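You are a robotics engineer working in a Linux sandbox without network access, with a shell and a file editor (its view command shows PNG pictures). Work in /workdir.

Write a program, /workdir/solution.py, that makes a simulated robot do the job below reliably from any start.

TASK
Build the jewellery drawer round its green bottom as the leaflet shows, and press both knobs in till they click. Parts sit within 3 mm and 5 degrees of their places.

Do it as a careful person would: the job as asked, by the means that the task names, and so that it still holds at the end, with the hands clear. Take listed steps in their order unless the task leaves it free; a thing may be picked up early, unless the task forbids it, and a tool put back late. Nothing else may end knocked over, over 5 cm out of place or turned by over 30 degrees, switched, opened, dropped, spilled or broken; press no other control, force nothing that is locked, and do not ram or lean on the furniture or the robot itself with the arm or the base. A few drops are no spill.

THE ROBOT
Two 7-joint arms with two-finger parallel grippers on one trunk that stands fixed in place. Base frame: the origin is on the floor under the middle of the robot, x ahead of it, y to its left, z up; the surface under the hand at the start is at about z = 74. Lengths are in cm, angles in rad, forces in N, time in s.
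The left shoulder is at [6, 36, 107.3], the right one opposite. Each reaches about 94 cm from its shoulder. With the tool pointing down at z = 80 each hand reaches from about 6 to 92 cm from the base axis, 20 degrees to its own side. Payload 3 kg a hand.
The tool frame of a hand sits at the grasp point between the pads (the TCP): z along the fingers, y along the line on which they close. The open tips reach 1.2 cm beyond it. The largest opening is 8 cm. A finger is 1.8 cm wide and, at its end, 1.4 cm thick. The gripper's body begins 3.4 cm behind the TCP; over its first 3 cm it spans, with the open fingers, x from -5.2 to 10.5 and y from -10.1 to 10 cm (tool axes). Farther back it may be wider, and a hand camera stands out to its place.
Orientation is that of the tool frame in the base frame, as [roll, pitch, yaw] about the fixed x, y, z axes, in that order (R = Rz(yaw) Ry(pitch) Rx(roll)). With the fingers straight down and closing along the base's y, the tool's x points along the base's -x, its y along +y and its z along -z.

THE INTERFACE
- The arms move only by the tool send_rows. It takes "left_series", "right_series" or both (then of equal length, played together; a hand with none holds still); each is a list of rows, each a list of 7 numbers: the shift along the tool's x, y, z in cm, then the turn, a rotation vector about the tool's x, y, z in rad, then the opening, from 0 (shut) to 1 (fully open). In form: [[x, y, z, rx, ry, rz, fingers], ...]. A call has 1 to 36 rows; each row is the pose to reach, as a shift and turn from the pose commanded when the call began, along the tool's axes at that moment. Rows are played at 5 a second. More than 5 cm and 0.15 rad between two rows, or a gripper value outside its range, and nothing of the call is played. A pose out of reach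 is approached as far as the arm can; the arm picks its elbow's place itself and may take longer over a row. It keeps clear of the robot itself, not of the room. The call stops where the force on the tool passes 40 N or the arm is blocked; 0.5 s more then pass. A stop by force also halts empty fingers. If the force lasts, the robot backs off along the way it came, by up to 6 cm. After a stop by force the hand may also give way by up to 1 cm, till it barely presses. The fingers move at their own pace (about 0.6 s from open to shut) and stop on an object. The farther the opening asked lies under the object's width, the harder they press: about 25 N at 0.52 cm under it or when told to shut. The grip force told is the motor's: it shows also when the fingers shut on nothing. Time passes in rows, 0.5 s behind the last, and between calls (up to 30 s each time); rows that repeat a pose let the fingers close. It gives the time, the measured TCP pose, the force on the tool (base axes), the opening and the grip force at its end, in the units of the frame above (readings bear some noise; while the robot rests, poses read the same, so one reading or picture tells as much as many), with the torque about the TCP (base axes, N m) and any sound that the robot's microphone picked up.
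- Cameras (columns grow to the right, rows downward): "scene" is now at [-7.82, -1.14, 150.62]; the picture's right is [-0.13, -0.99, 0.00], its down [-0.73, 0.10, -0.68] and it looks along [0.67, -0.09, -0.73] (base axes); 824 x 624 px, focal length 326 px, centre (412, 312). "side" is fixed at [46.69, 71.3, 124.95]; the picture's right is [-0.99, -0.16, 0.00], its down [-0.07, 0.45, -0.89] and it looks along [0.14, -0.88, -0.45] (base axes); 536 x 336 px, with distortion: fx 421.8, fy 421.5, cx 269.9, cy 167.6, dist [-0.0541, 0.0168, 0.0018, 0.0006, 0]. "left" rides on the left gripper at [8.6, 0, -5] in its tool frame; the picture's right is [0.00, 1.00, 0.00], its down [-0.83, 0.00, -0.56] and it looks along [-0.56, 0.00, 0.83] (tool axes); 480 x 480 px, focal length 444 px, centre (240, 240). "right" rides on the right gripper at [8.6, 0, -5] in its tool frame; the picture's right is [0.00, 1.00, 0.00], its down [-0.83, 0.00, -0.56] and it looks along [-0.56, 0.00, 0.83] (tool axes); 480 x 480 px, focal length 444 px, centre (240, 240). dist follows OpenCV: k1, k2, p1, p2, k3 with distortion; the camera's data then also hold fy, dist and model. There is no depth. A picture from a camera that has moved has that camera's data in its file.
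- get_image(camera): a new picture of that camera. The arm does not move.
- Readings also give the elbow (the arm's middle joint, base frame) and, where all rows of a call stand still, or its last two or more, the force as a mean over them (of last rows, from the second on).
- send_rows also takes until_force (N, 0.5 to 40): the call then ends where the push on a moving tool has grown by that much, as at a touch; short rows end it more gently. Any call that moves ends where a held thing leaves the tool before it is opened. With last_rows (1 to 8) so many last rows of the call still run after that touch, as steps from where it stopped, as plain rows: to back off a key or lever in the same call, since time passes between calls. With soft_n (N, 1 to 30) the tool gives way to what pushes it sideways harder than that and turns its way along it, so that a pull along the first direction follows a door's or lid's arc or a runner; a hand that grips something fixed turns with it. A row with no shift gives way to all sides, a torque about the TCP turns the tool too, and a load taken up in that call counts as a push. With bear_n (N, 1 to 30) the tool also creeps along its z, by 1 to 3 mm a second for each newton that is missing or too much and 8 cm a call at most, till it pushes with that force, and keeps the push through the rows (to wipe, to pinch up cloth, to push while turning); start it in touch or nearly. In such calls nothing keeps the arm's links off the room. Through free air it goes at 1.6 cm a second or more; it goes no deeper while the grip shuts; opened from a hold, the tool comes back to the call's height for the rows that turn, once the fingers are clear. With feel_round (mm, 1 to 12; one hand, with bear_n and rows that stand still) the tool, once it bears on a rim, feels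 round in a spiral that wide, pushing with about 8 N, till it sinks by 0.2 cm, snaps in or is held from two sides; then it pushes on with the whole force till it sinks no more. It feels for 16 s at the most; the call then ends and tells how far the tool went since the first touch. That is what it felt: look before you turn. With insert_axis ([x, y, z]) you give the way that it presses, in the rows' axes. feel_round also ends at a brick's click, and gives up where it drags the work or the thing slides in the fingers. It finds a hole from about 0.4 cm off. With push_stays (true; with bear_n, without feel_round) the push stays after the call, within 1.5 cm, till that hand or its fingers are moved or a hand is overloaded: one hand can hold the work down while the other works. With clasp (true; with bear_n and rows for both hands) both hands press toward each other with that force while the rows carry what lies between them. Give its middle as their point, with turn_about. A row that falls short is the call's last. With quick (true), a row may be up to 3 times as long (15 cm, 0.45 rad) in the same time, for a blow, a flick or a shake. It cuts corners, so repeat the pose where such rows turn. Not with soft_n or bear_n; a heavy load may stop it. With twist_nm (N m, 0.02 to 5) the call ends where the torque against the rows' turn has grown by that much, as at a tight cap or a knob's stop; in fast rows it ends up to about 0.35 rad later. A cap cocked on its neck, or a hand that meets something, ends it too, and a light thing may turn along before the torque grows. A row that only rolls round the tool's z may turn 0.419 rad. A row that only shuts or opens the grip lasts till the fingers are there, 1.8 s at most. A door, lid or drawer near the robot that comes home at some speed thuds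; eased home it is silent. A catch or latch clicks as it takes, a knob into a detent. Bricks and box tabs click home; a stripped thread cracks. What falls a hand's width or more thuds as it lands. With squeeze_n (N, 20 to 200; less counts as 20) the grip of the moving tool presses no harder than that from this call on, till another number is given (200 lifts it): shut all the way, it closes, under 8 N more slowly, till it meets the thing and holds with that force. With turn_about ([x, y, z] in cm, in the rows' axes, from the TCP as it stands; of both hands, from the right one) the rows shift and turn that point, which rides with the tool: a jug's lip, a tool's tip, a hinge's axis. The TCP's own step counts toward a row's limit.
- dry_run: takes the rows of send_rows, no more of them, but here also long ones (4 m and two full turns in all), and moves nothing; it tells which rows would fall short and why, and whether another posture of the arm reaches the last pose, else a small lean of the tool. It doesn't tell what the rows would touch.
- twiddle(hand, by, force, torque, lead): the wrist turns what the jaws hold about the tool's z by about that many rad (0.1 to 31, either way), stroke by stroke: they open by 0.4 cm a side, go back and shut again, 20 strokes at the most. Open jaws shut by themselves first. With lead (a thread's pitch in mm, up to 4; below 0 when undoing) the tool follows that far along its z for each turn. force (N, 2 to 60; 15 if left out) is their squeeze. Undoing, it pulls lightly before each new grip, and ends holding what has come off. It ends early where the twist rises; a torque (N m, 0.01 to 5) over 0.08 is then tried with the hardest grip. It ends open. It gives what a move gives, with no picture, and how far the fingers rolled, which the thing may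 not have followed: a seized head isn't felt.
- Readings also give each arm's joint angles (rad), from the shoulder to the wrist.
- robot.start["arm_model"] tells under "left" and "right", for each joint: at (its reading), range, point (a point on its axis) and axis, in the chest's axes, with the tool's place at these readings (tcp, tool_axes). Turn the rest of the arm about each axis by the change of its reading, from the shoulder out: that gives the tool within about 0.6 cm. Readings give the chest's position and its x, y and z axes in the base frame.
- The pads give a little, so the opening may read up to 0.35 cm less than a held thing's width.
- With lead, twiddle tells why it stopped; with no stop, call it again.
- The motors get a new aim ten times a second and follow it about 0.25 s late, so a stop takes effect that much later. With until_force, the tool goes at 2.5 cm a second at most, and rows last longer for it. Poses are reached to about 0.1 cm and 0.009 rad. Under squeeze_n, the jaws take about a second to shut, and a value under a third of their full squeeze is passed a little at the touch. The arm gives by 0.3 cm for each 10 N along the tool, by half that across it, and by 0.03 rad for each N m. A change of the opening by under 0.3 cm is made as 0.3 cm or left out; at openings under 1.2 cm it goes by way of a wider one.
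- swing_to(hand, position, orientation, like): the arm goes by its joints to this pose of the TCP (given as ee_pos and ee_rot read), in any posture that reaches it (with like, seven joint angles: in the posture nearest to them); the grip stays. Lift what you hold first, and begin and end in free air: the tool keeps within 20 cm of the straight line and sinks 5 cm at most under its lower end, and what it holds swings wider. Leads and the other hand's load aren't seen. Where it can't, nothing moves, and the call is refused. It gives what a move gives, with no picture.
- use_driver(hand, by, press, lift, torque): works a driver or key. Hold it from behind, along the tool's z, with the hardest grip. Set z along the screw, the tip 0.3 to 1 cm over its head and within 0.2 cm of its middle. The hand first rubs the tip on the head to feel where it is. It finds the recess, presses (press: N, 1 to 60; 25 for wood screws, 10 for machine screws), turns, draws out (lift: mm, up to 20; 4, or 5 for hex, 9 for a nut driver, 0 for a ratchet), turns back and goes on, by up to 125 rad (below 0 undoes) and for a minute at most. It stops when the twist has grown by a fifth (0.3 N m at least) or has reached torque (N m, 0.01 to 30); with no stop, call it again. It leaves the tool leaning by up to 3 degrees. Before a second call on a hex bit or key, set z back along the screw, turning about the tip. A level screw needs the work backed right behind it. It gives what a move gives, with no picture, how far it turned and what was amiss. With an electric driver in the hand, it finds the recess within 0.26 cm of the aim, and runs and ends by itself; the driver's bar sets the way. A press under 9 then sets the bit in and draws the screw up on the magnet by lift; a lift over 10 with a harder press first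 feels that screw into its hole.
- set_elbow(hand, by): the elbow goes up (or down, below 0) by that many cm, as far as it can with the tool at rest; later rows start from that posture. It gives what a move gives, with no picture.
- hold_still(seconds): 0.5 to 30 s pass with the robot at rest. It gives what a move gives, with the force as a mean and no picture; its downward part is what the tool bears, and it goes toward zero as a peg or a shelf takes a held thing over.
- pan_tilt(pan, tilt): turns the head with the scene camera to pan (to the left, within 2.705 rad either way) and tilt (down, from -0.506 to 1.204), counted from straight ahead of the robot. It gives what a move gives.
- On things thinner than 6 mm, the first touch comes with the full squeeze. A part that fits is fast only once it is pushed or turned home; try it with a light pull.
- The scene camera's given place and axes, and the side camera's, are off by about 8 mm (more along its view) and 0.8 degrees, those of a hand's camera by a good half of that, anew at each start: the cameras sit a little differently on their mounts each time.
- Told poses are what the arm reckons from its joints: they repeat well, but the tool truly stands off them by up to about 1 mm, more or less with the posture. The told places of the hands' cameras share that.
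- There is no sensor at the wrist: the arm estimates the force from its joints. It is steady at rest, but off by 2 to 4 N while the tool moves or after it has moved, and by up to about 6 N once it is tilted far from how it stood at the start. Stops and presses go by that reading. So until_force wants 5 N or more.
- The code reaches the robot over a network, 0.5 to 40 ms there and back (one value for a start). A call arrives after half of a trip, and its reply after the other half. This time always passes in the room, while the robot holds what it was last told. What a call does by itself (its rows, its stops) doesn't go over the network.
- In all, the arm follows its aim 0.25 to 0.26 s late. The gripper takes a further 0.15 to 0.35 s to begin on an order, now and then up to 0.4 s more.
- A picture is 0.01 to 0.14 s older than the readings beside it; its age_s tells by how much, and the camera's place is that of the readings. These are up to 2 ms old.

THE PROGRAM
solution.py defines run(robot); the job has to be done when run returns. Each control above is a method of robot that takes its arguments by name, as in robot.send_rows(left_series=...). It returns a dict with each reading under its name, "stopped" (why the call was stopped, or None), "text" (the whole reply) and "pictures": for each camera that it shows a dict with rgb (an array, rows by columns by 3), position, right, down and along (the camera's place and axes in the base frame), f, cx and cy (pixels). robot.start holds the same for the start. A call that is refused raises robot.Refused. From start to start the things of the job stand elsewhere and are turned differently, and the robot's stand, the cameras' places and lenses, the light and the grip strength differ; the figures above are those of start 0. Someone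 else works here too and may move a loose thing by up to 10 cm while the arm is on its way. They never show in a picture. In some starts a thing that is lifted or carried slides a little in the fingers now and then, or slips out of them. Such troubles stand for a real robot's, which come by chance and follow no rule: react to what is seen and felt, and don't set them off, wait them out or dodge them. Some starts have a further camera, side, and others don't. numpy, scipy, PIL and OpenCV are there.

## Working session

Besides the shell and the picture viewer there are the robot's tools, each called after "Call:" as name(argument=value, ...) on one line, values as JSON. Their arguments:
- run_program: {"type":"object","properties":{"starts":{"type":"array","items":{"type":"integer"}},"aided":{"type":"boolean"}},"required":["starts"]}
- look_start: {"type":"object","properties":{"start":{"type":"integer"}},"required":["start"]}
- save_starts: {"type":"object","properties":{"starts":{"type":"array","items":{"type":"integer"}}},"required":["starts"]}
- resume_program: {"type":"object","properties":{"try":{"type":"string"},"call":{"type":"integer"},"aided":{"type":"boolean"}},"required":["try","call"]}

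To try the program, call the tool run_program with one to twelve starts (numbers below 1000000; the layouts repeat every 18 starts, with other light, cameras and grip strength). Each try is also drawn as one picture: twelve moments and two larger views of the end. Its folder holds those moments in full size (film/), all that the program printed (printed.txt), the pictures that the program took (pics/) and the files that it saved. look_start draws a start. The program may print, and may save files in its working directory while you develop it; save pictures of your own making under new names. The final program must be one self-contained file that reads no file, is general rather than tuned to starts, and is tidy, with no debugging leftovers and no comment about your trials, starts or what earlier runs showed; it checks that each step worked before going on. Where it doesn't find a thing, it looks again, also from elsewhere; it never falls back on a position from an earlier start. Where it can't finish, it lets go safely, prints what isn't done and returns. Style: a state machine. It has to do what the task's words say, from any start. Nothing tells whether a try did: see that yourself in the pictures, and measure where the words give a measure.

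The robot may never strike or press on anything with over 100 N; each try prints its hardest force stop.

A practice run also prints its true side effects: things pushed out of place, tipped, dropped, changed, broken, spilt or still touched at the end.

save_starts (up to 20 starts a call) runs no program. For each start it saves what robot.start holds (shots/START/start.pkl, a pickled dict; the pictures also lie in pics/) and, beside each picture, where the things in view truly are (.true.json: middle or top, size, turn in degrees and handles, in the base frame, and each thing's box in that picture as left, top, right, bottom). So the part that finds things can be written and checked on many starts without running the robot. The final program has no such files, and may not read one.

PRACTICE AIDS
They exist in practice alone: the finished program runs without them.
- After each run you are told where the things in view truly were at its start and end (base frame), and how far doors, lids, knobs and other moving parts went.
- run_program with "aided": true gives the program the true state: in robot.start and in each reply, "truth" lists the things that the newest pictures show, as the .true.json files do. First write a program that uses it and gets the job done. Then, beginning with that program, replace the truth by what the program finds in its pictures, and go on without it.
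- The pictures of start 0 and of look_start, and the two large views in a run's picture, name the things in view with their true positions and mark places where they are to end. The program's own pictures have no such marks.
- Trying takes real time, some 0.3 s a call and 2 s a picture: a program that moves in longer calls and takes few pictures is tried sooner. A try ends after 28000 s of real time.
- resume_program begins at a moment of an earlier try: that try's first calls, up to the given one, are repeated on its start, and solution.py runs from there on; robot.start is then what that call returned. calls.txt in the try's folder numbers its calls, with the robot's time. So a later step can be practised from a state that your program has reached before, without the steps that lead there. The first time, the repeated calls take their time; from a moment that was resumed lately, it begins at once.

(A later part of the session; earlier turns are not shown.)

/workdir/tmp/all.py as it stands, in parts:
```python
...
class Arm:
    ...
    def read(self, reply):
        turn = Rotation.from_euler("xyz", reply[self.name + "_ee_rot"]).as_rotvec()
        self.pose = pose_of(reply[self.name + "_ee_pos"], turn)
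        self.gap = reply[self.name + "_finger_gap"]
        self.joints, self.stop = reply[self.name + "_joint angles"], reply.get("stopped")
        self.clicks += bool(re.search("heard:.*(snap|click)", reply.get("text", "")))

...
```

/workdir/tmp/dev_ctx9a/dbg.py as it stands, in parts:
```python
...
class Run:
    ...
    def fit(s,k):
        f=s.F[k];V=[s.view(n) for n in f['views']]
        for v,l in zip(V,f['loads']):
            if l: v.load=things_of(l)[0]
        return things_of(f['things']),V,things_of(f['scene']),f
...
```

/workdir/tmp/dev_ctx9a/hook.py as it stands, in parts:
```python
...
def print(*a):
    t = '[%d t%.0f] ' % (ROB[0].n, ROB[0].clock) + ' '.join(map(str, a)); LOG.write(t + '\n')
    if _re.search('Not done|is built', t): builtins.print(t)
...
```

View /workdir/tmp/a.png

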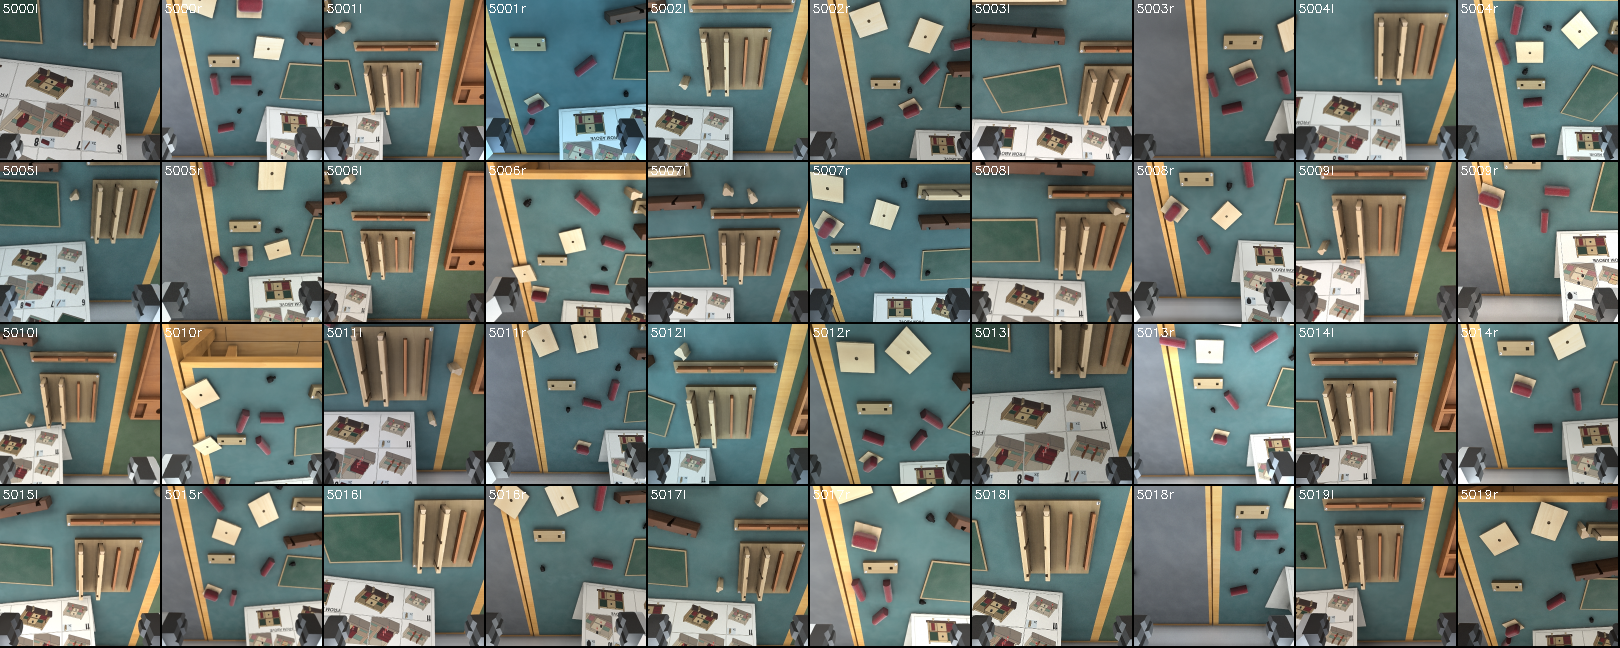

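```bash
cd /workdir; export OMP_NUM_THREADS=1 OPENBLAS_NUM_THREADS=1; grep -n "^== pick\|^\[" runs/027_start90/log.txt | sed -n '/#674/,$p' | grep -v "is caught" | cut -c1-170 | head -70; cat > tmp/q90.py <<'E'
exec(open('/workdir/dev/dbg.py').read())
R=Run('027_start90')
for n in (683,688,690,695):
    print(n);print(R.V[n]['tool'])
for k,f in enumerate(R.F):
    if f['views'] and f['views'][-1] in (683,690) :
        T,V,S,f=R.fit(k);print(k,T[0].kind,f['views']);print(T[0].pose, np.linalg.det(T[0].pose))
E
python3 tmp/q90.py | head -90
```

```text
1337:== pick #674 ('knob', 'right', None, 'lean 0.85', 'width 1.3 open 2.7', '')
1437:[724 t942] back_out: the knob does not go in
1471:== pick #745 ('knob', 'right', None, 'lean 0.85', 'width 1.3 open 2.7', '')
1576:[800 t1026] back_out: the knob does not go in
1642:== pick #867 ('knob', 'right', None, 'lean 0.50', 'width 1.3 open 2.2', '')
1734:[923 t1178] back_out: the knob does not go in
1766:== pick #944 ('knob', 'right', None, 'lean 0.50', 'width 1.3 open 2.2', '')
1854:[996 t1260] back_out: the knob does not go in
1918:== pick #1063 ('knob', 'right', None, 'lean 0.65', 'width 1.3 open 2.2', '')
2002:[1111 t1403] back_out: the knob does not go in
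2034:== pick #1132 ('knob', 'right', None, 'lean 0.65', 'width 1.3 open 2.7', '')
2120:[1182 t1484] back_out: the knob does not go in
2184:== pick #1249 ('knob', 'right', None, 'lean 0.00', 'width 1.3 open 2.7', '')
2212:== pick #1273 ('knob', 'right', None, 'lean 0.50', 'width 1.3 open 2.7', '')
2308:[1333 t1667] back_out: the knob does not go in
2340:== pick #1354 ('knob', 'right', None, 'lean 0.50', 'width 1.3 open 2.7', '')
2371:== pick #1375 ('knob', 'right', 'front knob', 'lean 0.00', 'width 1.3 open 2.7', '')
2430:== pick #1407 ('knob', 'right', None, 'lean 0.00', 'width 1.3 open 2.7', '')
2458:== pick #1431 ('knob', 'right', None, 'lean 0.00', 'width 1.3 open 2.7', '')
2487:== pick #1456 ('knob', 'right', None, 'lean 0.00', 'width 1.3 open 2.7', '')
2515:== pick #1480 ('knob', 'right', None, 'lean 0.00', 'width 1.3 open 2.7', '')
2543:== pick #1504 ('knob', 'right', None, 'lean 0.00', 'width 1.3 open 2.7', '')
2571:== pick #1528 ('knob', 'right', None, 'lean 0.00', 'width 1.3 open 2.7', '')
2599:== pick #1552 ('knob', 'right', None, 'lean 0.00', 'width 1.3 open 2.7', '')
2627:== pick #1576 ('knob', 'right', None, 'lean 0.00', 'width 1.3 open 2.7', '')
2655:== pick #1600 ('knob', 'right', None, 'lean 0.00', 'width 1.3 open 2.7', '')
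2683:== pick #1624 ('knob', 'right', None, 'lean 0.00', 'width 1.3 open 2.7', '')
2711:== pick #1648 ('knob', 'right', None, 'lean 0.00', 'width 1.3 open 2.7', '')
2739:== pick #1672 ('knob', 'right', None, 'lean 0.00', 'width 1.3 open 2.7', '')
2767:== pick #1696 ('knob', 'right', None, 'lean 0.00', 'width 1.3 open 2.7', '')
2796:== pick #1721 ('knob', 'right', None, 'lean 0.00', 'width 1.3 open 2.7', '')
2824:== pick #1745 ('knob', 'right', None, 'lean 0.00', 'width 1.3 open 2.7', '')
2852:== pick #1769 ('knob', 'right', None, 'lean 0.00', 'width 1.3 open 2.7', '')
2881:== pick #1794 ('knob', 'right', None, 'lean 0.25', 'width 1.3 open 2.7', '')
2909:== pick #1818 ('knob', 'right', None, 'lean 0.00', 'width 1.3 open 2.7', '')
2937:== pick #1842 ('knob', 'right', None, 'lean 0.00', 'width 1.3 open 2.7', '')
2965:== pick #1866 ('knob', 'right', None, 'lean 0.00', 'width 1.3 open 2.7', '')
2993:== pick #1890 ('knob', 'right', None, 'lean 0.00', 'width 1.3 open 2.7', '')
3021:== pick #1914 ('knob', 'right', None, 'lean 0.00', 'width 1.3 open 2.7', '')
3049:== pick #1938 ('knob', 'right', None, 'lean 0.00', 'width 1.3 open 2.7', '')
3077:== pick #1962 ('knob', 'right', None, 'lean 0.00', 'width 1.3 open 2.7', '')
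3111:[1990 t2493] Not done: back knob, left pull, right pull
3112:[1990 t2493] calls 1990 cpu 110
683
[[ -0.12   -0.983  -0.138  51.56 ]
 [ -0.647   0.183  -0.74  -36.02 ]
 [  0.753   0.     -0.658  75.92 ]
 [  0.      0.      0.      1.   ]]
688
[[ -0.698  -0.496   0.516  66.12 ]
 [ -0.398   0.868   0.297 -44.05 ]
 [ -0.596   0.001  -0.803  82.64 ]
 [  0.      0.      0.      1.   ]]
690
[[ -0.698  -0.496   0.516  66.12 ]
 [ -0.398   0.868   0.297 -44.01 ]
 [ -0.596   0.001  -0.803  78.54 ]
 [  0.      0.      0.      1.   ]]
695
[[ -0.692  -0.495   0.525  66.13 ]
 [ -0.398   0.869   0.295 -44.01 ]
 [ -0.602  -0.004  -0.798  78.56 ]
 [  0.      0.      0.      1.   ]]
788 knob [683]
[[ -0.005  -0.983   0.183  51.24 ]
 [ -0.025   0.183   0.983 -37.899]
 [ -1.      0.     -0.025  74.64 ]
 [  0.      0.      0.      1.   ]] 0.9999999999999991
789 knob [683]
[[  0.007  -0.983   0.183  51.249]
 [  0.041   0.183   0.982 -37.866]
 [ -0.999   0.      0.042  74.53 ]
 [  0.      0.      0.      1.   ]] 0.9999999999999992
790 knob [683]
[[  0.011  -0.983   0.183  51.25 ]
 [  0.059   0.183   0.981 -37.858]
 [ -0.998   0.      0.06   74.493]
 [  0.      0.      0.      1.   ]] 0.9999999999999992
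795 knob [690]
[[  0.868  -0.496   0.019  67.242]
 [  0.496   0.868   0.009 -43.402]
 [ -0.021   0.002   1.     76.572]
 [  0.      0.      0.      1.   ]] 0.9999999999999992
796 knob [690]
[[  0.864  -0.496   0.086  67.123]
 [  0.494   0.868   0.047 -43.47 ]
 [ -0.098   0.002   0.995  76.541]
 [  0.      0.      0.      1.   ]] 0.9999999999999993
797 knob [690]
[[  0.867  -0.496   0.033  67.335]
 [  0.496   0.868   0.017 -43.349]
 [ -0.037   0.002   0.999  76.58 ]
 [  0.      0.      0.      1.   ]] 0.9999999999999993
798 stand [688, 690]
[[ -0.002   1.     -0.     67.069]
 [ -1.     -0.002  -0.    -40.979]
 [ -0.      0.      1.     73.991]
 [  0.      0.      0.      1.   ]] 1.0000000000000004
```

```bash
cd /workdir; cat dev/p0_math.py | sed -n 20,140p
```

```text
from scipy.linalg import eigvalsh
from scipy.optimize import least_squares, linprog
from scipy.spatial import ConvexHull, cKDTree
from scipy.spatial.transform import Rotation

TABLE = 74.0
X, Y, Z = np.eye(3)


class Trouble(Exception):
    """A step did not work out; the text says what was seen or felt."""


class Lost(Trouble):
    """A thing is no longer where it is taken to be."""

    def __init__(self, thing, what):
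        super().__init__(f"the {thing.kind} {what}")
        self.thing = thing


# ------------------------------------------------------------------------------------------ poses

def pose_of(position=(0, 0, 0), turn=(0, 0, 0)):
    pose = np.eye(4)
    pose[:3, :3] = Rotation.from_rotvec(turn).as_matrix()
    pose[:3, 3] = position
    return pose


def shift(x=0.0, y=0.0, z=0.0):
    return pose_of((x, y, z))


def spin(axis, angle):
    return pose_of(turn=np.multiply(axis, angle))


def inverse(pose):
    return np.linalg.inv(pose)


def carry(pose, points):
    return np.asarray(points) @ pose[:3, :3].T + pose[:3, 3]


def turn_of(pose):
    return Rotation.from_matrix(pose[:3, :3]).as_rotvec()


def yaw_of(pose):
    return np.arctan2(pose[1, 0], pose[0, 0])


def wrap(angle):
    return (angle + np.pi) % (2 * np.pi) - np.pi


def norm(vectors):
    return np.linalg.norm(vectors, axis=-1)


def unit(vectors):
    return vectors / np.maximum(norm(vectors), 1e-9)[..., None]


def apart(first, second):
    """Distance and angle between two poses."""
    step = inverse(first) @ second
    return norm(step[:3, 3]), norm(turn_of(step))


def nudged(pose, step, centre):
    """The pose after a shift (step[:3]) and a turn (step[3:]) about a centre."""
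    return pose_of(centre + step[:3], step[3:]) @ pose_of(np.negative(centre)) @ pose


def level(pose):
    return pose_of(pose[:3, 3], yaw_of(pose) * Z)


def read_off(table, key):
    """The values between the rows of a table, whose first column rises."""
    keys, *columns = np.transpose(table)
    return np.array([np.interp(key, keys, column) for column in columns])


def mean_pose(poses):
    poses = np.array(poses)
    return pose_of(poses[:, :3, 3].mean(0), Rotation.from_matrix(poses[:, :3, :3]).mean().as_rotvec())


DOWN = spin(Y, np.pi)
```

```bash
cd /workdir; cat dev/p4_plan.py
```

```text
# ------------------------------------------------------------------------------------ the leaflet

@dataclass
class Step:
    """One part's place in the drawer: u runs along the face, v from front to back.

    mates name the parts that guide it, each with a point (u, v) and the ways in which it guides.
    entry is the height over its seat at which the part first meets another, release the height at
    which the fingers have to let go. dodge has rows of (height, u, v): shifts that keep it off the
    rims on the way in. dip has rows of (height, ahead, down) for a board that goes in with its far
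    end first. outward is the way that takes it off the bottom's rim; hold picks one of its grips.
    """
    name: str
    kind: str
    place: tuple
    mates: list
    entry: float
    release: float = 0.0
    dodge: list = ((0, 0, 0),)
    dip: list = ((0, 0, 0),)
    outward: tuple = (0, 0)
    hold: int = 0


def leaflet_steps():
    sides = (("left", -1), ("right", 1))

    def walls(u, v, left, right, front, back):
        return ([(name, u, v + d, "u") for name in (left, right) for d in (-2, 2)]
                + [(name, u + d, v, "v") for name in (front, back) for d in (-2, 2)])

    mates = [("bottom", u, -6, "uv") for u in (-9, 9)]
    steps = [Step("face", "face", (0, -6.7, 0), mates, 1.0, dodge=[(0.05, 0, 0), (0.6, 0, -0.25)], outward=(0, -1))]
    for (name, s), guide in zip(sides, ("face", "left side")):
        mates = [("face", 9.8 * s, -6.3, "uv"), (guide, 9.8 * s, 6.4, "u"), ("bottom", 9.8 * s, 6.4, "u")]
        steps.append(Step(f"{name} side", f"{name} side", (9.8 * s, 0.7, 0), mates, 5.0,
                          dodge=[(3.4, 0, 0), (4.6, 0, 0.12)], outward=(s, 0)))
    mates = [(f"{name} side", 9.6 * s, 6.4, "uv") for name, s in sides]
    steps.append(Step("end", "end", (0, 6.4, 0), mates, 5.0, outward=(0, 1)))
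    dip = [(3.2, 0, 0), (3.8, 0.1, 0.4), (4.35, 0.1, 0.4), (4.5, -0.18, 0.4)]
    mates = [(f"{name} side", 9.5 * s, 0, "uv") for name, s in sides]
    steps.append(Step("long divider", "long divider", (0, 0, 0.5), mates, 4.9, dip=dip))
    for name, s in sides:
        mates = [("face", 3.2 * s, -6, "uv"), ("end", 3.2 * s, 6, "uv"), ("long divider", 3.2 * s, 0, "u")]
        steps.append(Step(f"{name} divider", "short divider", (3.2 * s, 0, 0.5), mates, 4.9, dip=dip))
    for name, v, wall, release, off_wall, hold in (
            ("back roll", -1.25, "long divider", 1.35, (0.04, -0.2, -0.2), 0),
            ("middle roll", -3.1, "long divider", 1.55, (0.04, -0.1, -0.1), 0),
            ("front roll", -4.95, "face", 2.45, (0, 0, 0.2), 1)):
        dodge = list(zip((1.5, 2.1, 2.9, 4.1), (0, -0.1, -0.1, 0.2), np.take(off_wall, [0, 1, 1, 2])))
        mates = walls(-6.4, v, "left side", "left divider", wall, wall)
        steps.append(Step(name, "roll", (-6.4, v, 0.5), mates, 4.5, release, dodge, hold=hold))
    mates = walls(6.4, -3.1, "right divider", "right side", "face", "long divider")
    dodge = [(1.2, 0, 0), (1.9, 0.08, -0.08), (2.9, 0.08, -0.08), (4.1, -0.2, 0.2)]
    steps.append(Step("pillow", "pillow", (6.4, -3.1, 0.5), mates, 4.5, 0.9, dodge))
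    for name, s, wall in (("front", -1, "face"), ("back", 1, "end")):
        mates = walls(0, 3.1 * s, "left divider", "right divider", wall, "long divider")
        dodge = [(1.0, 0, 0), (2.2, 0, -0.2 * s)]
        steps.append(Step(f"{name} cover", "cover", (0, 3.1 * s, 2.4), mates, 2.6, 0.38, dodge))
    for name, s in (("front", -1), ("back", 1)):
        mates = [(f"{name} cover", u, 3.1 * s, "uv") for u in (-2, 2)]
        steps.append(Step(f"{name} knob", "knob", (0, 3.1 * s, 2.8), mates, 0.6))
    for name, s in sides:
        mates = [("face", 5.8 * s + d, -7.3, "uv") for d in (-2, 2)]
        steps.append(Step(f"{name} pull", "pull", (5.8 * s, -8.0, 0.8), mates, 4.2, 1.2, [(2.6, 0, 0), (3.8, 0, -0.1)]))
    return steps


STEPS = leaflet_steps()
PLACES = {"bottom": np.eye(4), **{step.name: shift(*step.place) for step in STEPS}}

KIT = [  # what looks alike, how many there are, how it rests
    (["leaflet"], 1, STANDING), (["bottom"], 1, STANDING), (["face"], 1, STANDING), (["end"], 1, RACKED),
    (["left side", "right side"], 2, RACKED), (["long divider"], 1, RACKED), (["short divider"], 2, RACKED),
    (["pillow"], 1, STANDING), (["roll"], 3, STANDING), (["cover"], 2, STANDING), (["stand"], 1, STANDING),
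    (["pull"], 2, STANDING), (["knob"], 2, LYING)]
RACKS = [(["end"], 1.5), (["long divider"], 1.1), (["left side", "right side", "short divider"], 1.2)]
DRAWER = Shape([box(10.3, (-6, 8), (0, 5)), box(11.3, (-7.5, -5.9), (0, 5)), box(6.6, (-9, -7), (0, 5))])
BUILDING_SITE = Shape([box(12.7, (-10.4, 9.4), (0, 5))])
DRAWER_POINTS = wire(DRAWER.solids, 0.7)


def rack_under(things, height):
    """The rack in which some things stand side by side."""
    frame = level(things[0].pose)
    frame[2, 3] = TABLE
    corners = carry(inverse(frame), np.vstack([thing.corners for thing in things]))
    (x0, y0, _), (x1, y1, _) = corners.min(0) - 0.9, corners.max(0) + 0.9
    return Thing("rack", frame, Shape([box((x0, x1), (y0, y1), (0, height))]))


def drawer_frame(name, thing, near):
    """The drawer's frame as one built-in part has it, of the like ones the nearest to a given frame."""
    count = LIKE_TURNED.get(thing.kind, 1)
    turn = yaw_of(near) - yaw_of(thing.pose)
    turn = turn if thing.kind == "knob" else np.rint(turn * count / (2 * np.pi)) * 2 * np.pi / count
    return level(thing.pose @ spin(Z, turn)) @ inverse(PLACES[name])


def guided_pose(step, built):
    """The pose at which a part best meets its mates as they now stand."""
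    frame = built["bottom"].pose
    rows, offsets = list(0.01 * np.eye(3)), [0.0] * 3
    for name, u, v, ways in step.mates:
        moved = carry(inverse(frame) @ drawer_frame(name, built[name], frame), [u, v, 0]) - [u, v, 0]
        for axis, row in enumerate(([1, 0, -v], [0, 1, u])):
            if "uv"[axis] in ways:
                rows.append(row)
                offsets.append(moved[axis])
    du, dv, turn = np.linalg.lstsq(np.array(rows), np.array(offsets), rcond=None)[0]
    return level(frame) @ shift(du, dv) @ spin(Z, turn) @ PLACES[step.name]


def misfit(step, part, built):
    """How far a part lies off its place, as a share of what will do; a roll is shoved home by the next."""
    frame = drawer_frame(step.name, part, built["bottom"].pose)
    off = inverse(guided_pose(step, built)) @ frame @ PLACES[step.name]
    return max(norm(off[:2, 3]) / (0.6 if step.kind == "roll" else 0.27),
               abs(yaw_of(off)) / min(0.08, 0.6 / part.shape.size.max()))


# ------------------------------------------------------------------------------------------ grips

LEANS = (0, -0.15, 0.15, -0.3, 0.3, -0.45, 0.45, 0.6)
ALONG_X, ALONG_Y = -np.pi / 2, 0.0
HOLDS = {  # where the fingertips go, the way they close, the width between them
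    "face": [((0, 0, 3.2), ALONG_Y, 1.6)],
    "left side": [((0, -2.0, 3.2), ALONG_X, 1.0)],
    "right side": [((0, -2.0, 3.2), ALONG_X, 1.0)],
    "end": [((0, 0, 3.2), ALONG_Y, 1.0)],
    "long divider": [((0, 0, 1.15), ALONG_Y, 0.6)],
    "short divider": [((0, 1.6, 1.15), ALONG_X, 0.6)],
    "roll": [((0, 0, 1.35), ALONG_Y, 1.8), ((0, 0, 2.2), ALONG_X, 5.7)],
    "pillow": [((0, 0, 2.3), ALONG_X, 2.6)],
    "cover": [((0, 0, 0.5), ALONG_X, 6.6)],
    "knob": [((0, 0, 0.95), ALONG_Y, 1.3)],
    "pull": [((0, 0, 3.15), ALONG_Y, 2.0)],
}
PAD = np.mgrid[-0.7:0.71:0.14, 0:1, -0.5:1.11:0.1].reshape(3, -1).T


@dataclass(eq=False)
class Grip:
    """The tool's pose in a thing's frame, and the landing at which the thing can be let go on the table.

    Fingers that come with a skew turn the thing as they shut; leeway is how much of that it will follow.
    """
    tool: np.ndarray
    width: float
    cost: float = 0.0
    leeway: float = 0.0
    skew: np.ndarray = None
    landing: np.ndarray = None
    opening: float = 8.0

    @property
    def square(self):
        return self.skew is None

    def on(self, thing):
        """The tool's pose as the fingers begin to shut."""
        return thing.pose @ (self.tool if self.square else self.tool @ self.skew)


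def upright_grips(kind, hold):
    """The grips with which a part goes into the drawer: from above, straight or leaning."""
    tips, across, width = HOLDS[kind][hold]
    count = LIKE_TURNED.get(kind, 1)
    turns = [(2 * np.pi * k / count, 0) for k in range(count)] + [(0, np.pi)] * (count == 1)
    for (turn, flip), lean in itertools.product(turns, LEANS):
        tool = (spin(Z, turn) @ pose_of(tips + 0.6 * abs(np.sin(lean)) * Z) @ spin(Z, across + flip)
                @ spin(Y, lean) @ DOWN @ shift(z=-1.2))
        tail_hidden = kind.endswith("side") and tool[1, 0] > 0
        yield Grip(tool, width, 4 * abs(lean) + 1.5 * tail_hidden)


def knob_grips(leans):
    """Grips across the head of a lying knob; a lean above zero lifts the camera's side."""
    for lean in leans:
        tool = spin(Z, 0.0 if lean >= 0 else np.pi) @ spin(Y, lean) @ DOWN
        tips = carry(tool, [(-0.9, 0, 1.15), (0.9, 0, 1.15)])
        tool = shift(-0.98 - tips[:, 0].min(), 0, TABLE + 0.13 - tips[:, 2].min()) @ tool
        yield Grip(inverse(LYING) @ tool, 1.3)


def pinch(shape, tool):
    """The grip that the pads get on a shape near a tool pose, or None if they would not hold it."""
    enter, leave = np.array([solid.span(carry(tool, PAD), tool[:3, 1]) for solid in shape.solids]).transpose(1, 0, 2)
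    near, far = np.where(leave > enter, enter, np.inf).min(0), np.where(leave > enter, leave, -np.inf).max(0)
    touching = np.sum((near < near.min() + 0.1) & (far > far.max() - 0.1))
    if touching < 8 or not 0.4 < far.max() - near.min() < 7:
        return None
    return Grip(tool @ shift(y=(far.max() + near.min()) / 2), far.max() - near.min(), 20 / touching)


def square_grips(thing):
    """Grips from above across a thing's axes, however it lies: deep or shallow, straight or leaning."""
    shape, up = thing.shape, thing.pose[2, :3]
    axes = [unit(np.cross(up, Z)), Z] if thing.kind == "knob" and abs(up[2]) < 0.9 else [X, Y, Z]
    for across in (sign * axis for axis in axes for sign in (1, -1) if abs(axis @ up) < 0.7):
        down = unit((up @ across) * across - up)
        frame = pose_of(shape.centroid)
        frame[:3, :3] = np.c_[np.cross(across, down), across, down]
        corners = carry(inverse(frame), shape.corners)
        half, top, foot = abs(corners[:, 0]).max(), corners[:, 2].min(), corners[:, 2].max()
        offsets = np.r_[0, half - 1, 1 - half] if half > 1.7 else [0]
        offsets = np.r_[offsets, [x for x in (-7, -4.6, -2.5, 2.5, 4.6, 7) if abs(x) < half - 1.5]]
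        deep = min(foot - 0.15, top + 2.0)
        depths = [deep, top + 0.8] if deep > top + 1.3 else [deep]
        for x, depth, lean in itertools.product(offsets, depths, (0, -0.25, 0.25, -0.5, 0.5, -0.7, 0.7, -0.82, 0.82)):
            grip = pinch(shape, frame @ shift(x, 0, depth - 0.6 * abs(np.sin(lean))) @ spin(Y, lean) @ shift(z=-1.2))
            if grip:
                yield replace(grip, cost=grip.cost + 3 * abs(lean) + 0.3 * abs(x) + (depth < deep),
                              leeway=np.arctan2(half - abs(x) - 0.4, grip.width / 2) * (shape.size.max() < 10))


def with_skews(thing, grips):
    """The grips, and such as meet the thing turned or tipped a little against them; wide ones tend to jam."""
    for grip in grips:
        tool = thing.pose @ grip.tool
        turns = [turn for turn in (-0.5, -0.25, 0.25, 0.5) if abs(turn) < grip.leeway]
        slope = np.arcsin(tool[2, 1])
        tips = {-0.2, -0.1, 0, 0.1, 0.2} if abs(slope) < 0.1 else {0, slope / 2, slope}
        for turn, tip in itertools.product([0] + turns, tips):
            step = np.r_[abs(tip) * (grip.width / 2 + 0.8) * Z, turn * Z + tip * unit(tool[:3, 0] * [1, 1, 0])]
            skew = inverse(tool) @ nudged(tool, step, carry(tool, [0, 0, 1.2])) if turn or tip else None
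            yield replace(grip, cost=grip.cost + (16 * abs(turn) + 25 * abs(tip)) * max(grip.width - 2, 1), skew=skew)


def free_opening(thing, grip, scene):
    """The best opening with which the hand gets to a grip and up again, or None."""
    tool = grip.on(thing)
    if hand_room(tool, grip.width + 0.3, scene) < -0.1:
        return None
    way = [tool, tool @ shift(z=-2), tool @ shift(z=-4.5), tool @ shift(z=-9), shift(z=2.5) @ tool]
    for margin in (0.7, 0.45, 0.27) if grip.square else (1.2, 0.7):
        opening = min(grip.width + 2 * margin, 8)
        if (all(hand_room(pose, opening, scene) >= 0 for pose in way)
                and hand_room(tool, opening - 0.3, [thing]) >= 0):
            return opening
    return None


# --------------------------------------------------------------------------------------- planning

@dataclass
class Seat:
    """Where a carried thing goes. If it has anchors, they are looked at again on the way there.

    rests is how the thing turns once it is let go; an offer is a place in the air, for the other hand.
    """
    locate: callable
    anchors: list = ()
    entry: float = 2.0
    release: float = 0.0
    step: Step = None
    rests: np.ndarray = field(default_factory=lambda: np.eye(4))
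    cost: float = 0.0
    offer: bool = False


@dataclass
class Move:
    thing: Thing
    arm: Arm
    grip: Grip
    seat: Seat
    attempt: int = 0
    views: list = None


def plan_moves(thing, grips, seats, arms, scene):
    """The ways to take a thing to one of the seats, the best first; the first arm is preferred."""
    places = [(seat, shift(z=seat.release) @ seat.locate()) for seat in seats]
    options = []
    for arm, grip in itertools.product(arms, list(grips)):
        pick = grip.on(thing)
        first = min(arm.slack(pick), arm.slack(pick @ shift(z=-9)))
        cost = grip.cost + 0.15 * max(3 - first, 0) + 0.2 * (arm is not arms[0]) + failure_cost(thing, arm, grip)
        for seat, place in places if first > 0 else ():
            second = arm.slack(place @ grip.tool)
            if second > 0:
                rolls = arm.bearings(pick)[2], arm.bearings(place @ grip.tool)[2]
                strain = 0.1 * np.ptp(rolls) + 0.04 * np.dot(rolls, rolls) + 0.2 * max(4 - second, 0)
                options.append((cost + seat.cost + strain, arm, grip, seat, place))
    openings = {}
    for _, arm, grip, seat, place in sorted(options, key=lambda option: option[0]):
        if grip not in openings:
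            openings[grip] = grip.opening if arm.load else free_opening(thing, grip, scene)
        if openings[grip] and all(hand_room(shift(z=up) @ place @ grip.tool, grip.width, scene) >= -0.12
                                  for up in (0, 2)):
            yield Move(thing, arm, replace(grip, opening=openings[grip]), seat)


def usable(thing, grips, arms, scene):
    """The best few of the grips that are in reach and have room."""
    grips = sorted(grips, key=lambda grip: grip.cost + min(failure_cost(thing, arm, grip) for arm in arms))
    near = (grip for grip in grips
            if any(min(arm.slack(grip.on(thing)), arm.slack(grip.on(thing) @ shift(z=-9))) > 0 for arm in arms))
    return itertools.islice((grip for grip in near if arms[0].load or free_opening(thing, grip, scene)), 6)


def failure_cost(thing, arm, grip):
    """What speaks against a grip because ones like it have failed."""
    return sum(1 + (arm is other) for other, failed in thing.failures
               if np.dot(apart(grip.tool, failed.tool), (1, 2)) < 0.8)


def untried_first(moves):
    """The moves in their order, but those last whose like has failed twice."""
    later = []
    for move in moves:
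        if failure_cost(move.thing, move.arm, move.grip) < 4:
            yield move
        else:
            later.append(move)
    yield from later


def landing(shape, grip, stance):
    """The least askew pose on the table at which the hand has room and from which a shape falls into a stance."""
    axis = np.cross((stance @ grip.tool)[:3, 2], -Z)
    limit = 0.7 * tipping(shape, stance, unit(np.cross(axis, Z))) if norm(axis) > 0.1 else 0.0
    for askew in np.arange(0, min(limit, 0.55) + 1e-6, 0.06):
        pose = on_table(shape, spin(unit(axis), askew) @ stance)
        if hand_room(pose @ grip.tool, grip.width + 0.5, []) >= -0.03:
            return pose
    return None


def free_places(thing, stance, mat, scene, arms):
    """Shifts and turns that lay a thing on the mat with room round it and in easy reach, each with a cost."""
    corner, cell = np.array([16.0, -68.0]), 0.5
    cells = np.insert(np.indices((176, 272)).transpose(1, 2, 0) * cell + corner, 2, TABLE + 0.3, axis=2)
    spare = np.min([other.distance(cells) for other in scene] + [1 - mat.distance(cells)], axis=0)
    spots = np.mgrid[32:86:2.0, -52:53:2.0].reshape(2, -1).T
    nearest = np.min([norm(spots - arm.shoulder[:2]) for arm in arms], axis=0)
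    effort = 0.15 * norm(spots - thing.middle[:2]) + 0.5 * np.maximum(abs(nearest - 54) - 10, 0)
    effort += sum(6 * (norm(spots - spot) < 3) for spot in thing.stopovers)
    places = []
    for turn in np.arange(8) * np.pi / 4:
        outline = np.unique(np.rint(carry(spin(Z, turn) @ stance, thing.shape.skin)[:, :2] / cell), axis=0)
        least = spare[tuple(((spots[:, None] - corner) / cell + outline).astype(int).T)].min(0)
        costs = effort - 2 * np.minimum(least, 4) - 0.5 * np.minimum(least, 6)
        places += [(costs[k], shift(*spots[k]) @ spin(Z, turn)) for k in np.argsort(costs + 99 * (least < 1.2))[:40]
                   if least[k] >= 1.2]
    return places


def swept(start, goal):
    """Points along the rim of the bottom on its way from one pose to another."""
    turn, way = wrap(yaw_of(goal) - yaw_of(start)), goal[:3, 3] - start[:3, 3]
    skin = SHAPES["bottom"].skin
    return np.vstack([carry(nudged(start, t * np.r_[way, turn * Z], start[:3, 3]), skin[::2])
                      for t in np.linspace(0, 1, 3 + int(norm(way) / 3 + abs(turn) * 5))])


def off_site(pose, site):
    """How far the points of the bottom lie from their places at a site, as a mean."""
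    return np.hypot(norm(site[:2, 3] - pose[:2, 3]), GYRATION * wrap(yaw_of(site) - yaw_of(pose)))


def in_the_way(things, start, site):
    """The things that lie on the bottom, on its way to a site or too near to the drawer there."""
    way, drawer, felt = swept(start, site), Thing("drawer", site, DRAWER), Thing("bottom", shift(z=0.25) @ start)
    found = []
    for thing in things:
        margin = 2.4 if thing.corners[:, 2].max() > TABLE + 3 else 0.8
        snug = min(room(carry(start, SHAPES["bottom"].skin), [thing]) - 0.05, 0.5)
        if ((off_site(start, site) > 0.7 and room(way, [thing]) < snug) or room(thing.skin, [felt]) < -0.15
                or (thing.kind != "face" and room(thing.skin, [drawer]) < margin)):
            found.append(thing)
    return found


def hemmed_in(thing, site, fixed, arms):
    """Whether the drawer's walls would leave the hands no plain grip on a thing that lies where it was found."""
    scene = fixed + [Thing("drawer", site, DRAWER)]
    return (apart(thing.pose, thing.home)[0] < 1 and thing.corners[:, 2].max() < TABLE + 2
            and not any(usable(thing, square_grips(thing), arms, scene)))


def plan_site(bottom, loose, fixed, arms):
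    """Where to build: near the bottom, in reach of both hands, with room for them all round."""
    leaflet = next(thing for thing in fixed if thing.kind == "leaflet")
    start = bottom.pose
    askew = wrap(-np.pi / 2 - yaw_of(start))
    turns = {0.0, askew, *np.linspace(0, askew, 1 + int(abs(askew) / 0.2))}
    hands = [shift(0, 6.4, 4.4) @ DOWN] + [shift(u, -1, 4.4) @ spin(Z, np.pi / 2) @ DOWN for u in (-9.8, 9.8)]
    options = []
    for dx, dy, turn in itertools.product(np.arange(-18, 11), np.arange(-18, 22), turns):
        site = nudged(start, np.r_[dx, dy, 0, turn * Z], start[:3, 3])
        cost = (np.hypot(dx, dy) + 8 * abs(turn)) * 0.3 + 1.5 * bool(dx or dy or turn)
        cost += 12 * max(abs(askew - turn) - 0.3, 0)
        for arm in arms:
            far = norm(carry(site, [(u, v, 0) for u in (-8, 8) for v in (-3, 2)])[:, :2] - arm.shoulder[:2]).max()
            cost += 0.4 * max(far - 76, 0) + 0.8 * max(far - 80, 0)
        options.append((cost, site))
    best, least, snug = None, np.inf, min(room(bottom.skin, fixed), 0.3) - 0.05
    for cost, site in sorted(options, key=lambda option: option[0]):
        if cost > least:
            break
        if (room(carry(site, DRAWER_POINTS), fixed) > 1.2 and room(swept(start, site), fixed) > snug
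                and min(hand_room(site @ hand, 2, [leaflet]) for hand in hands) > 1.2):
            cost += sum(6 if thing.kind == "face" else 2.5 for thing in in_the_way(loose, start, site))
            if cost < least:
                best, least = site, cost
    if best is None:
        raise Trouble("there is no room to build the drawer")
    return best


def plan_strokes(bottom, site, scene):
    """Strokes that draw the bottom toward a site, the best first: a point on it, its way, the new pose."""
    options = []
    for u, v, most in itertools.product((-7, 0, 7), (-3.5, 0, 3.5), (1, 2, 4, 10)):
        spot, pose = np.array([u, v, 0.5]), bottom.pose
        way = (carry(site, spot) - carry(pose, spot)) * [1, 1, 0]
        way = unit(way) * min(norm(way), most)
        for _ in range(4):
            lever = pose[:3, :2] @ spot[:2]
            turn = np.cross(lever, way / 4) / (lever @ lever + GYRATION ** 2)
            pose = nudged(pose, np.r_[way / 4, turn], carry(pose, spot))
        if apart(pose, bottom.pose)[1] < 0.35:
            options.append((off_site(pose, site), carry(bottom.pose, spot), way, pose))
    snug = min(room(bottom.skin, scene), 0.3) - 0.05
    for rest, point, way, pose in sorted(options, key=lambda option: option[0]):
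        if rest < off_site(bottom.pose, site) - 0.05 and room(swept(bottom.pose, pose), scene) > snug:
            yield point, way, pose


def plan_touch(points, opening, way, heading, arms, scene):
    """An arm and a tool pose that put the fingertips on one of the points and take them some way on, or None."""
    options = []
    for arm, point, turn, lean in itertools.product(arms, points, np.arange(12) * np.pi / 6, (0, -0.2, -0.4, 0.3)):
        tool = pose_of(point + 0.65 * abs(lean) * Z) @ spin(Z, heading + turn) @ spin(Y, lean) @ DOWN @ shift(z=-1.2)
        if min(arm.slack(tool), arm.slack(pose_of(way) @ tool)) > 0.5:
            swing = abs(arm.bearings(tool)[0] - arm.bearings(arm.aim)[0])
            cost = 0.2 * swing + 8 * abs(lean) + 3 * norm(point - points[0]) + (arm is not arms[0])
            options.append((cost, arm, tool))
    for _, arm, tool in sorted(options, key=lambda option: option[0]):
        if all(hand_room(pose_of(np.multiply(way, t) + 0.2 * Z) @ tool, opening, scene) >= 0 for t in (0, 0.5, 1)):
            return arm, tool
    return None


def plan_drags(thing, mat, arms, scene):
    """Touches on top of a thing, each with a way that draws it into the open and into reach; the best first."""
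    def merit(way):
        far = min(norm((points[0] + way - arm.shoulder)[:2]) for arm in arms)
        return (sum(room(thing.skin + t * way, scene) for t in (0.2, 0.6, 1))
                - 0.5 * max(far - 68, 0) - max(mat.distance(points[0] + way), 0))

    points = carry(thing.pose, thing.shape.centroid) + np.insert([(0, 0), *ring(0.4)[::4]], 2, 0, axis=1)
    points[:, 2] = surface(points, [thing])
    snug = min(room(thing.skin, scene), 0.3) - 0.1
    for way in sorted(np.insert(ring(4.0), 2, 0, axis=1), key=merit, reverse=True):
        if all(room(thing.skin + t * way, scene) > snug for t in (0.2, 0.6, 1)):
            touch = plan_touch(points, 0.0, way, 0.0, arms, scene)
            if touch:
                yield touch, way


def plan_route(arm, goal, opening, scene):
    """Waypoints to a goal: up, over everything and down."""
    start, hang = arm.aim, 3.0
    if arm.load:
        load = carry(arm.load.pose, arm.load.thing.shape.skin)
        hang = max(1.5, *(pose[2, 3] - carry(pose, load)[:, 2].min() for pose in (start, goal)))
    best, most = None, -np.inf
    for extra, back in ((0, 0), (0, 6), (5, 0), (5, 12), (14, 8), (24, 0)):
        height = TABLE + 6.8 + hang + extra
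        ends = [shift(z=max(height - pose[2, 3], 0)) @ pose for pose in (start, goal)]
        route = [ends[0], *[shift(x=-back) @ end for end in ends if back], ends[1], goal]
        poses = [pose for a, b in zip(route[:-2], route[1:-1]) for pose in arm.between(a, b, 3, 0.2)]
        spare = min(min(hand_room(pose, opening, scene), arm.slack(pose) + 1.8,
                        room(carry(pose, load), scene) if arm.load else 4) for pose in poses)
        if spare > most:
            best, most = route, spare
        if spare > 0.8:
            break
    if most < -0.3:
        raise Trouble(f"the {arm.name} hand finds no free way")
    return best


def vantages(arm, other, target, distance, scene):
    """Poses from which the hand's camera sees a point steeply from above, well apart from each other."""
    heading = arm.bearings(arm.aim)[0]
    options, eyes = [], []
    for turn, slant in itertools.product(np.arange(-5, 6) * np.pi / 6, (0.05, 0.2, 0.35, 0.5, 0.65, 0.8)):
        pose = arm.aiming(target, distance, heading + turn, slant)
        if arm.slack(pose) > 1:
            options.append((slant + 0.2 * abs(arm.bearings(pose)[0] - heading), pose))
    for _, pose in sorted(options, key=lambda option: option[0]):
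        eye = (pose @ arm.mount)[:2, 3]
        if (all(abs(eye - earlier).min() > 0.2 * distance for earlier in eyes)
                and hand_room(pose, 8, scene) > 1.5 and arm.reaches(other, pose)):
            eyes.append(eye)
            yield pose
```

```bash
cd /workdir; diff runs/027_start90/solution.py solution.py | head; grep -n "HOLES =" -B1 -A2 dev/p1_shapes.py; grep -n '"stand"' dev/p1_shapes.py; sed -n 2340,2430p runs/027_start90/log.txt | cut -c1-150
```

```text
287-GYRATION = 6.2  # the mean radius at which the bottom rubs on the mat
288:HOLES = [shift(x, 0, 0.55) for x in (-2.5, 2.5)]  # where a knob sits in the stand
289-STANDING, RACKED = shift(z=TABLE), shift(z=TABLE + 0.3)
290-LYING = shift(z=TABLE + 0.65) @ spin(Y, np.pi / 2 + 0.025) @ shift(z=-1.425)
282:    "stand": Shape([box(4, 1.5, (0, 1.15))],
== pick #1354 ('knob', 'right', None, 'lean 0.50', 'width 1.3 open 2.7', '')
  #1355 t1695 r n8  p[ 51.91 -35.2   83.8 ] F[-1.  2.  1.] gap8.01  
  #1356 t1696 r n3  p[ 52.   -35.14  83.49] F[0. 2. 1.] gap8.01  
  fit1076 knob [1357] sup 0.75/0.74 n 103 [-0.    0.    0.06] [-0.    -0.     0.032]
  fit1077 knob [1357] sup 0.75/0.74 n 103 [-0.    0.03  0.08] [-0.    -0.     0.032]
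  #1358 t1698 r n8  p[ 51.89 -37.91  78.37] F[-0.  3.  2.] gap2.68  
  fit1078 knob [1357, 1359] sup 0.71/0.72 n 186 [-0.01 -0.01  0.04] [-0.     0.    -0.009]
  #1360 t1699 r n3  p[ 51.96 -38.42  77.52] F[-0.  2.  2.] gap2.68  
  #1361 t1702 r n9 until=8 p[ 51.94 -39.41  75.59] F[-1.  1.  1.] gap2.68  
  #1362 t1704 r n6 squee=60 p[ 51.94 -39.41  75.59] F[-1.  0.  1.] gap1.25  
  fit1079 knob [1363] sup 0.68/0.38 n 57 [-0.01  0.07  0.02] [-0.001 -0.     0.   ]
  fit1080 knob [1363] sup 0.75/0.43 n 58 [ 0.   -0.11  0.05] [-0.09  -0.002 -0.   ]
  fit1081 knob [1363] sup 0.81/0.47 n 61 [ 0.   -0.11  0.01] [-0.049 -0.001 -0.   ]
  #1364 t1705 r n4  p[ 51.99 -39.45  76.77] F[-1.  1. -1.] gap1.25  
== approach #1364 
  #1365 t1706 r n4  p[ 51.98 -39.41  82.65] F[1. 2. 1.] gap1.25  
  #1366 t1710 r n13  p[ 67.08 -44.23  82.84] F[ 2. -4.  0.] gap1.25  
  #1367 t1711 r n3  p[ 67.03 -44.21  82.02] F[ 2. -3.  2.] gap1.25  
  fit1082 knob [1368] sup 0.86/0.48 n 60 [-0.   -0.01 -0.  ] [ 0.001 -0.    -0.   ]
  fit1083 stand [1368] sup 0.94/0.93 n 88 [-0.03 -0.02 -0.03] [-0.  0. -0.]
== align #1368 
  #1369 t1713 r n8  p[ 67.03 -44.24  77.94] F[ 1. -2.  2.] gap1.25  
  fit1084 knob [1370] sup 0.80/0.50 n 70 [ 0.04  0.02 -0.01] [ 0.001  0.    -0.   ]
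  fit1085 stand [1368, 1370] sup 0.91/0.90 n 176 [ 0.    0.01 -0.05] [0.    0.    0.001]
  #1371 t1714 r n2  p[ 67.06 -44.24  77.41] F[ 1. -4.  3.] gap1.25  
== lower #1371 
  #1372 t1716 r n6 until=7 p[ 67.05 -44.22  76.68] F[ 1. -4.  3.] gap1.25  
== let_go #1372 
  #1373 t1718 r n6  p[ 67.05 -44.21  76.69] F[ 1. -4.  3.] gap1.85  
  #1374 t1720 r n7  p[ 67.02 -44.21  80.65] F[ 1. -2. -1.] gap1.85  
== plan #1374 
== pick #1375 ('knob', 'right', 'front knob', 'lean 0.00', 'width 1.3 open 2.7', '')
  #1376 t1721 r n3  p[ 67.03 -44.22  83.74] F[ 3. -3.  2.] gap1.85  
  #1377 t1726 r n24  p[ 67.03 -43.42  85.72] F[ 1. -1. -1.] gap7.98  
  fit1086 knob [1378] sup 0.68/0.60 n 85 [ 0.03 -0.08  0.02] [-0.    0.    0.01]
  fit1087 knob [1378] sup 0.68/0.60 n 85 [ 0.02 -0.1   0.05] [-0.     0.     0.013]
  #1379 t1728 r n8  p[ 67.07 -43.54  79.87] F[ 0. -1. -0.] gap2.73  
  fit1088 knob [1378, 1380] sup 0.66/0.61 n 187 [-0.01 -0.01  0.03] [-0.     0.     0.004]
  #1381 t1730 r n3  p[ 67.07 -43.49  78.92] F[-1.  1.  2.] gap2.73  
  #1382 t1732 r n9 until=8 p[ 67.05 -43.47  76.67] F[-1.  0.  0.] gap2.73  
  #1383 t1734 r n6 squee=60 p[ 67.05 -43.47  76.67] F[-0.  0.  0.] gap1.25  
  fit1089 knob [1384] sup 0.67/0.32 n 50 [-0.04 -0.05  0.01] [ 0. -0. -0.]
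  fit1090 knob [1384] sup 0.65/0.30 n 66 [-0.03 -0.04  0.05] [-0.066  0.064  0.   ]
  fit1091 knob [1384] sup 0.65/0.30 n 65 [-0. -0.  0.] [-0.005  0.005  0.   ]
  #1385 t1735 r n4  p[ 67.01 -43.47  77.91] F[-1. -0. -2.] gap1.25  
== approach #1385 
  #1386 t1737 r n4  p[ 67.04 -43.49  82.89] F[-0.  0. -1.] gap1.25  
  #1387 t1740 r n13  p[ 62.32 -11.41  84.59] F[-1.  2.  0.] gap1.25  
  fit1092 knob [1388] sup 0.63/0.37 n 81 [ 0.   -0.01 -0.02] [-0.  0.  0.]
  fit1093 14 [1388] sup 0.59/0.56 n 967 [ 0.   -0.02 -0.08] [ 0.    -0.    -0.001]
== align #1388 
  #1389 t1742 r n8  p[ 62.34 -11.51  80.5 ] F[0. 0. 1.] gap1.25  
  fit1094 knob [1390] sup 0.58/0.29 n 84 [ 0.04  0.   -0.02] [-0. -0.  0.]
  fit1095 knob [1390] sup 0.65/0.41 n 74 [ 0.02  0.1  -0.09] [0.126 0.009 0.001]
  fit1096 knob [1390] sup 0.54/0.30 n 77 [ 0.01  0.12 -0.09] [0.025 0.001 0.   ]
  fit1097 14 [1388, 1390] sup 0.58/0.58 n 1515 [-0.    0.01 -0.09] [ 0.    -0.    -0.001]
  #1391 t1743 r n2  p[ 62.36 -11.51  79.98] F[1. 0. 1.] gap1.25  
  #1392 t1744 r n2  p[ 62.41 -11.39  79.98] F[0. 0. 1.] gap1.25  
  #1393 t1745 r n2  p[ 62.32 -11.46  79.98] F[1. 0. 1.] gap1.25  
== lower #1393 
  #1394 t1746 r n5 until=7 p[ 62.32 -11.47  79.42] F[-0. -0.  6.] gap1.25  
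  #1395 t1748 r n5 until=7 p[ 62.44 -11.44  79.01] F[-1. -2.  2.] gap1.25 stopped in row 4: TOUCH 
  fit1098 knob [1396] sup 0.67/0.39 n 63 [ 0.01 -0.   -0.01] [-0.001 -0.     0.   ]
== snap_in #1396 
  #1397 t1752 r n26 until=20 p[ 62.39 -11.49  78.64] F[-2. -0.  3.] gap1.27 stopped in row 15: TOUCH heard: snap
== let_go #1397 
  #1398 t1754 r n6  p[ 62.4  -11.48  78.6 ] F[-2. -1.  0.] gap1.87  
  #1399 t1755 r n5  p[ 62.39 -11.47  81.07] F[ 1. -1. -1.] gap1.87  
== check #1399 
  #1402 t1756 r n2  p[ 62.36 -11.44  83.72] F[ 0. -1. -0.] gap1.87  
  #1403 t1758 r n7  p[65.51 -8.02 94.36] F[0. 2. 0.] gap8.01  
  #1405 t1760 r n8  p[ 63.52 -15.81  94.08] F[0. 2. 1.] gap8.01  
  fit1099 15 [1404, 1406] sup 0.62/0.57 n 4129 [ 0.02 -0.02 -0.04] [0.    0.    0.001]
  fit1100 face [1404, 1406] sup 0.71/0.63 n 500 [-0.04 -0.03 -0.05] [0.    0.    0.003]
  fit1101 left side [1404, 1406] sup 0.63/0.52 n 380 [0.02 0.01 0.  ] [-0.     0.     0.002]
  fit1102 right side [1404, 1406] sup 0.68/0.57 n 406 [ 0.   -0.02 -0.06] [-0.     0.     0.005]
  fit1103 end [1404, 1406] sup 0.81/0.75 n 480 [-0.01 -0.02 -0.  ] [ 0.  0. -0.]
  fit1104 roll [1404, 1406] sup 0.68/0.49 n 167 [0.04 0.05 0.01] [0.    0.    0.007]
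  fit1105 roll [1404, 1406] sup 0.55/0.52 n 124 [0.02 0.   0.  ] [0. 0. 0.]
  fit1106 roll [1404, 1406] sup 0.71/0.52 n 136 [ 0.   -0.03 -0.  ] [ 0.    -0.     0.005]
  fit1107 pillow [1404, 1406] sup 0.56/0.52 n 349 [-0.01 -0.16 -0.06] [ 0.    -0.     0.003]
  fit1108 cover [1404, 1406] sup 0.76/0.65 n 328 [ 0.01  0.05 -0.01] [-0.    -0.    -0.005]
  fit1109 cover [1404, 1406] sup 0.58/0.49 n 374 [ 0.02 -0.01 -0.  ] [-0.     0.    -0.004]
  fit1110 knob [1404, 1406] sup 0.75/0.74 n 168 [ 0.    0.02 -0.  ] [-0.     0.    -0.005]
  fit1111 knob [1404, 1406] sup 0.79/0.76 n 165 [-0.01 -0.01 -0.03] [-0.037  0.027  0.029]
  fit1112 knob [1404, 1406] sup 0.77/0.76 n 171 [ 0.    0.   -0.01] [-0.003 -0.012 -0.012]
  fit1113 knob [1404, 1406] sup 0.72/0.71 n 154 [-0.01  0.06 -0.06] [0.115 0.005 0.033]
  fit1114 knob [1404, 1406] sup 0.76/0.73 n 154 [ 0.01 -0.04  0.03] [-0.078 -0.005  0.004]
  FLAW front knob: off [-0.02  0.    0.  ] turned -0.007 support 0.75 free 0.76 rise -0.05 proud None
== plan #1406 
== pick #1407 ('knob', 'right', None, 'lean 0.00', 'width 1.3 open 2.7', '')
```

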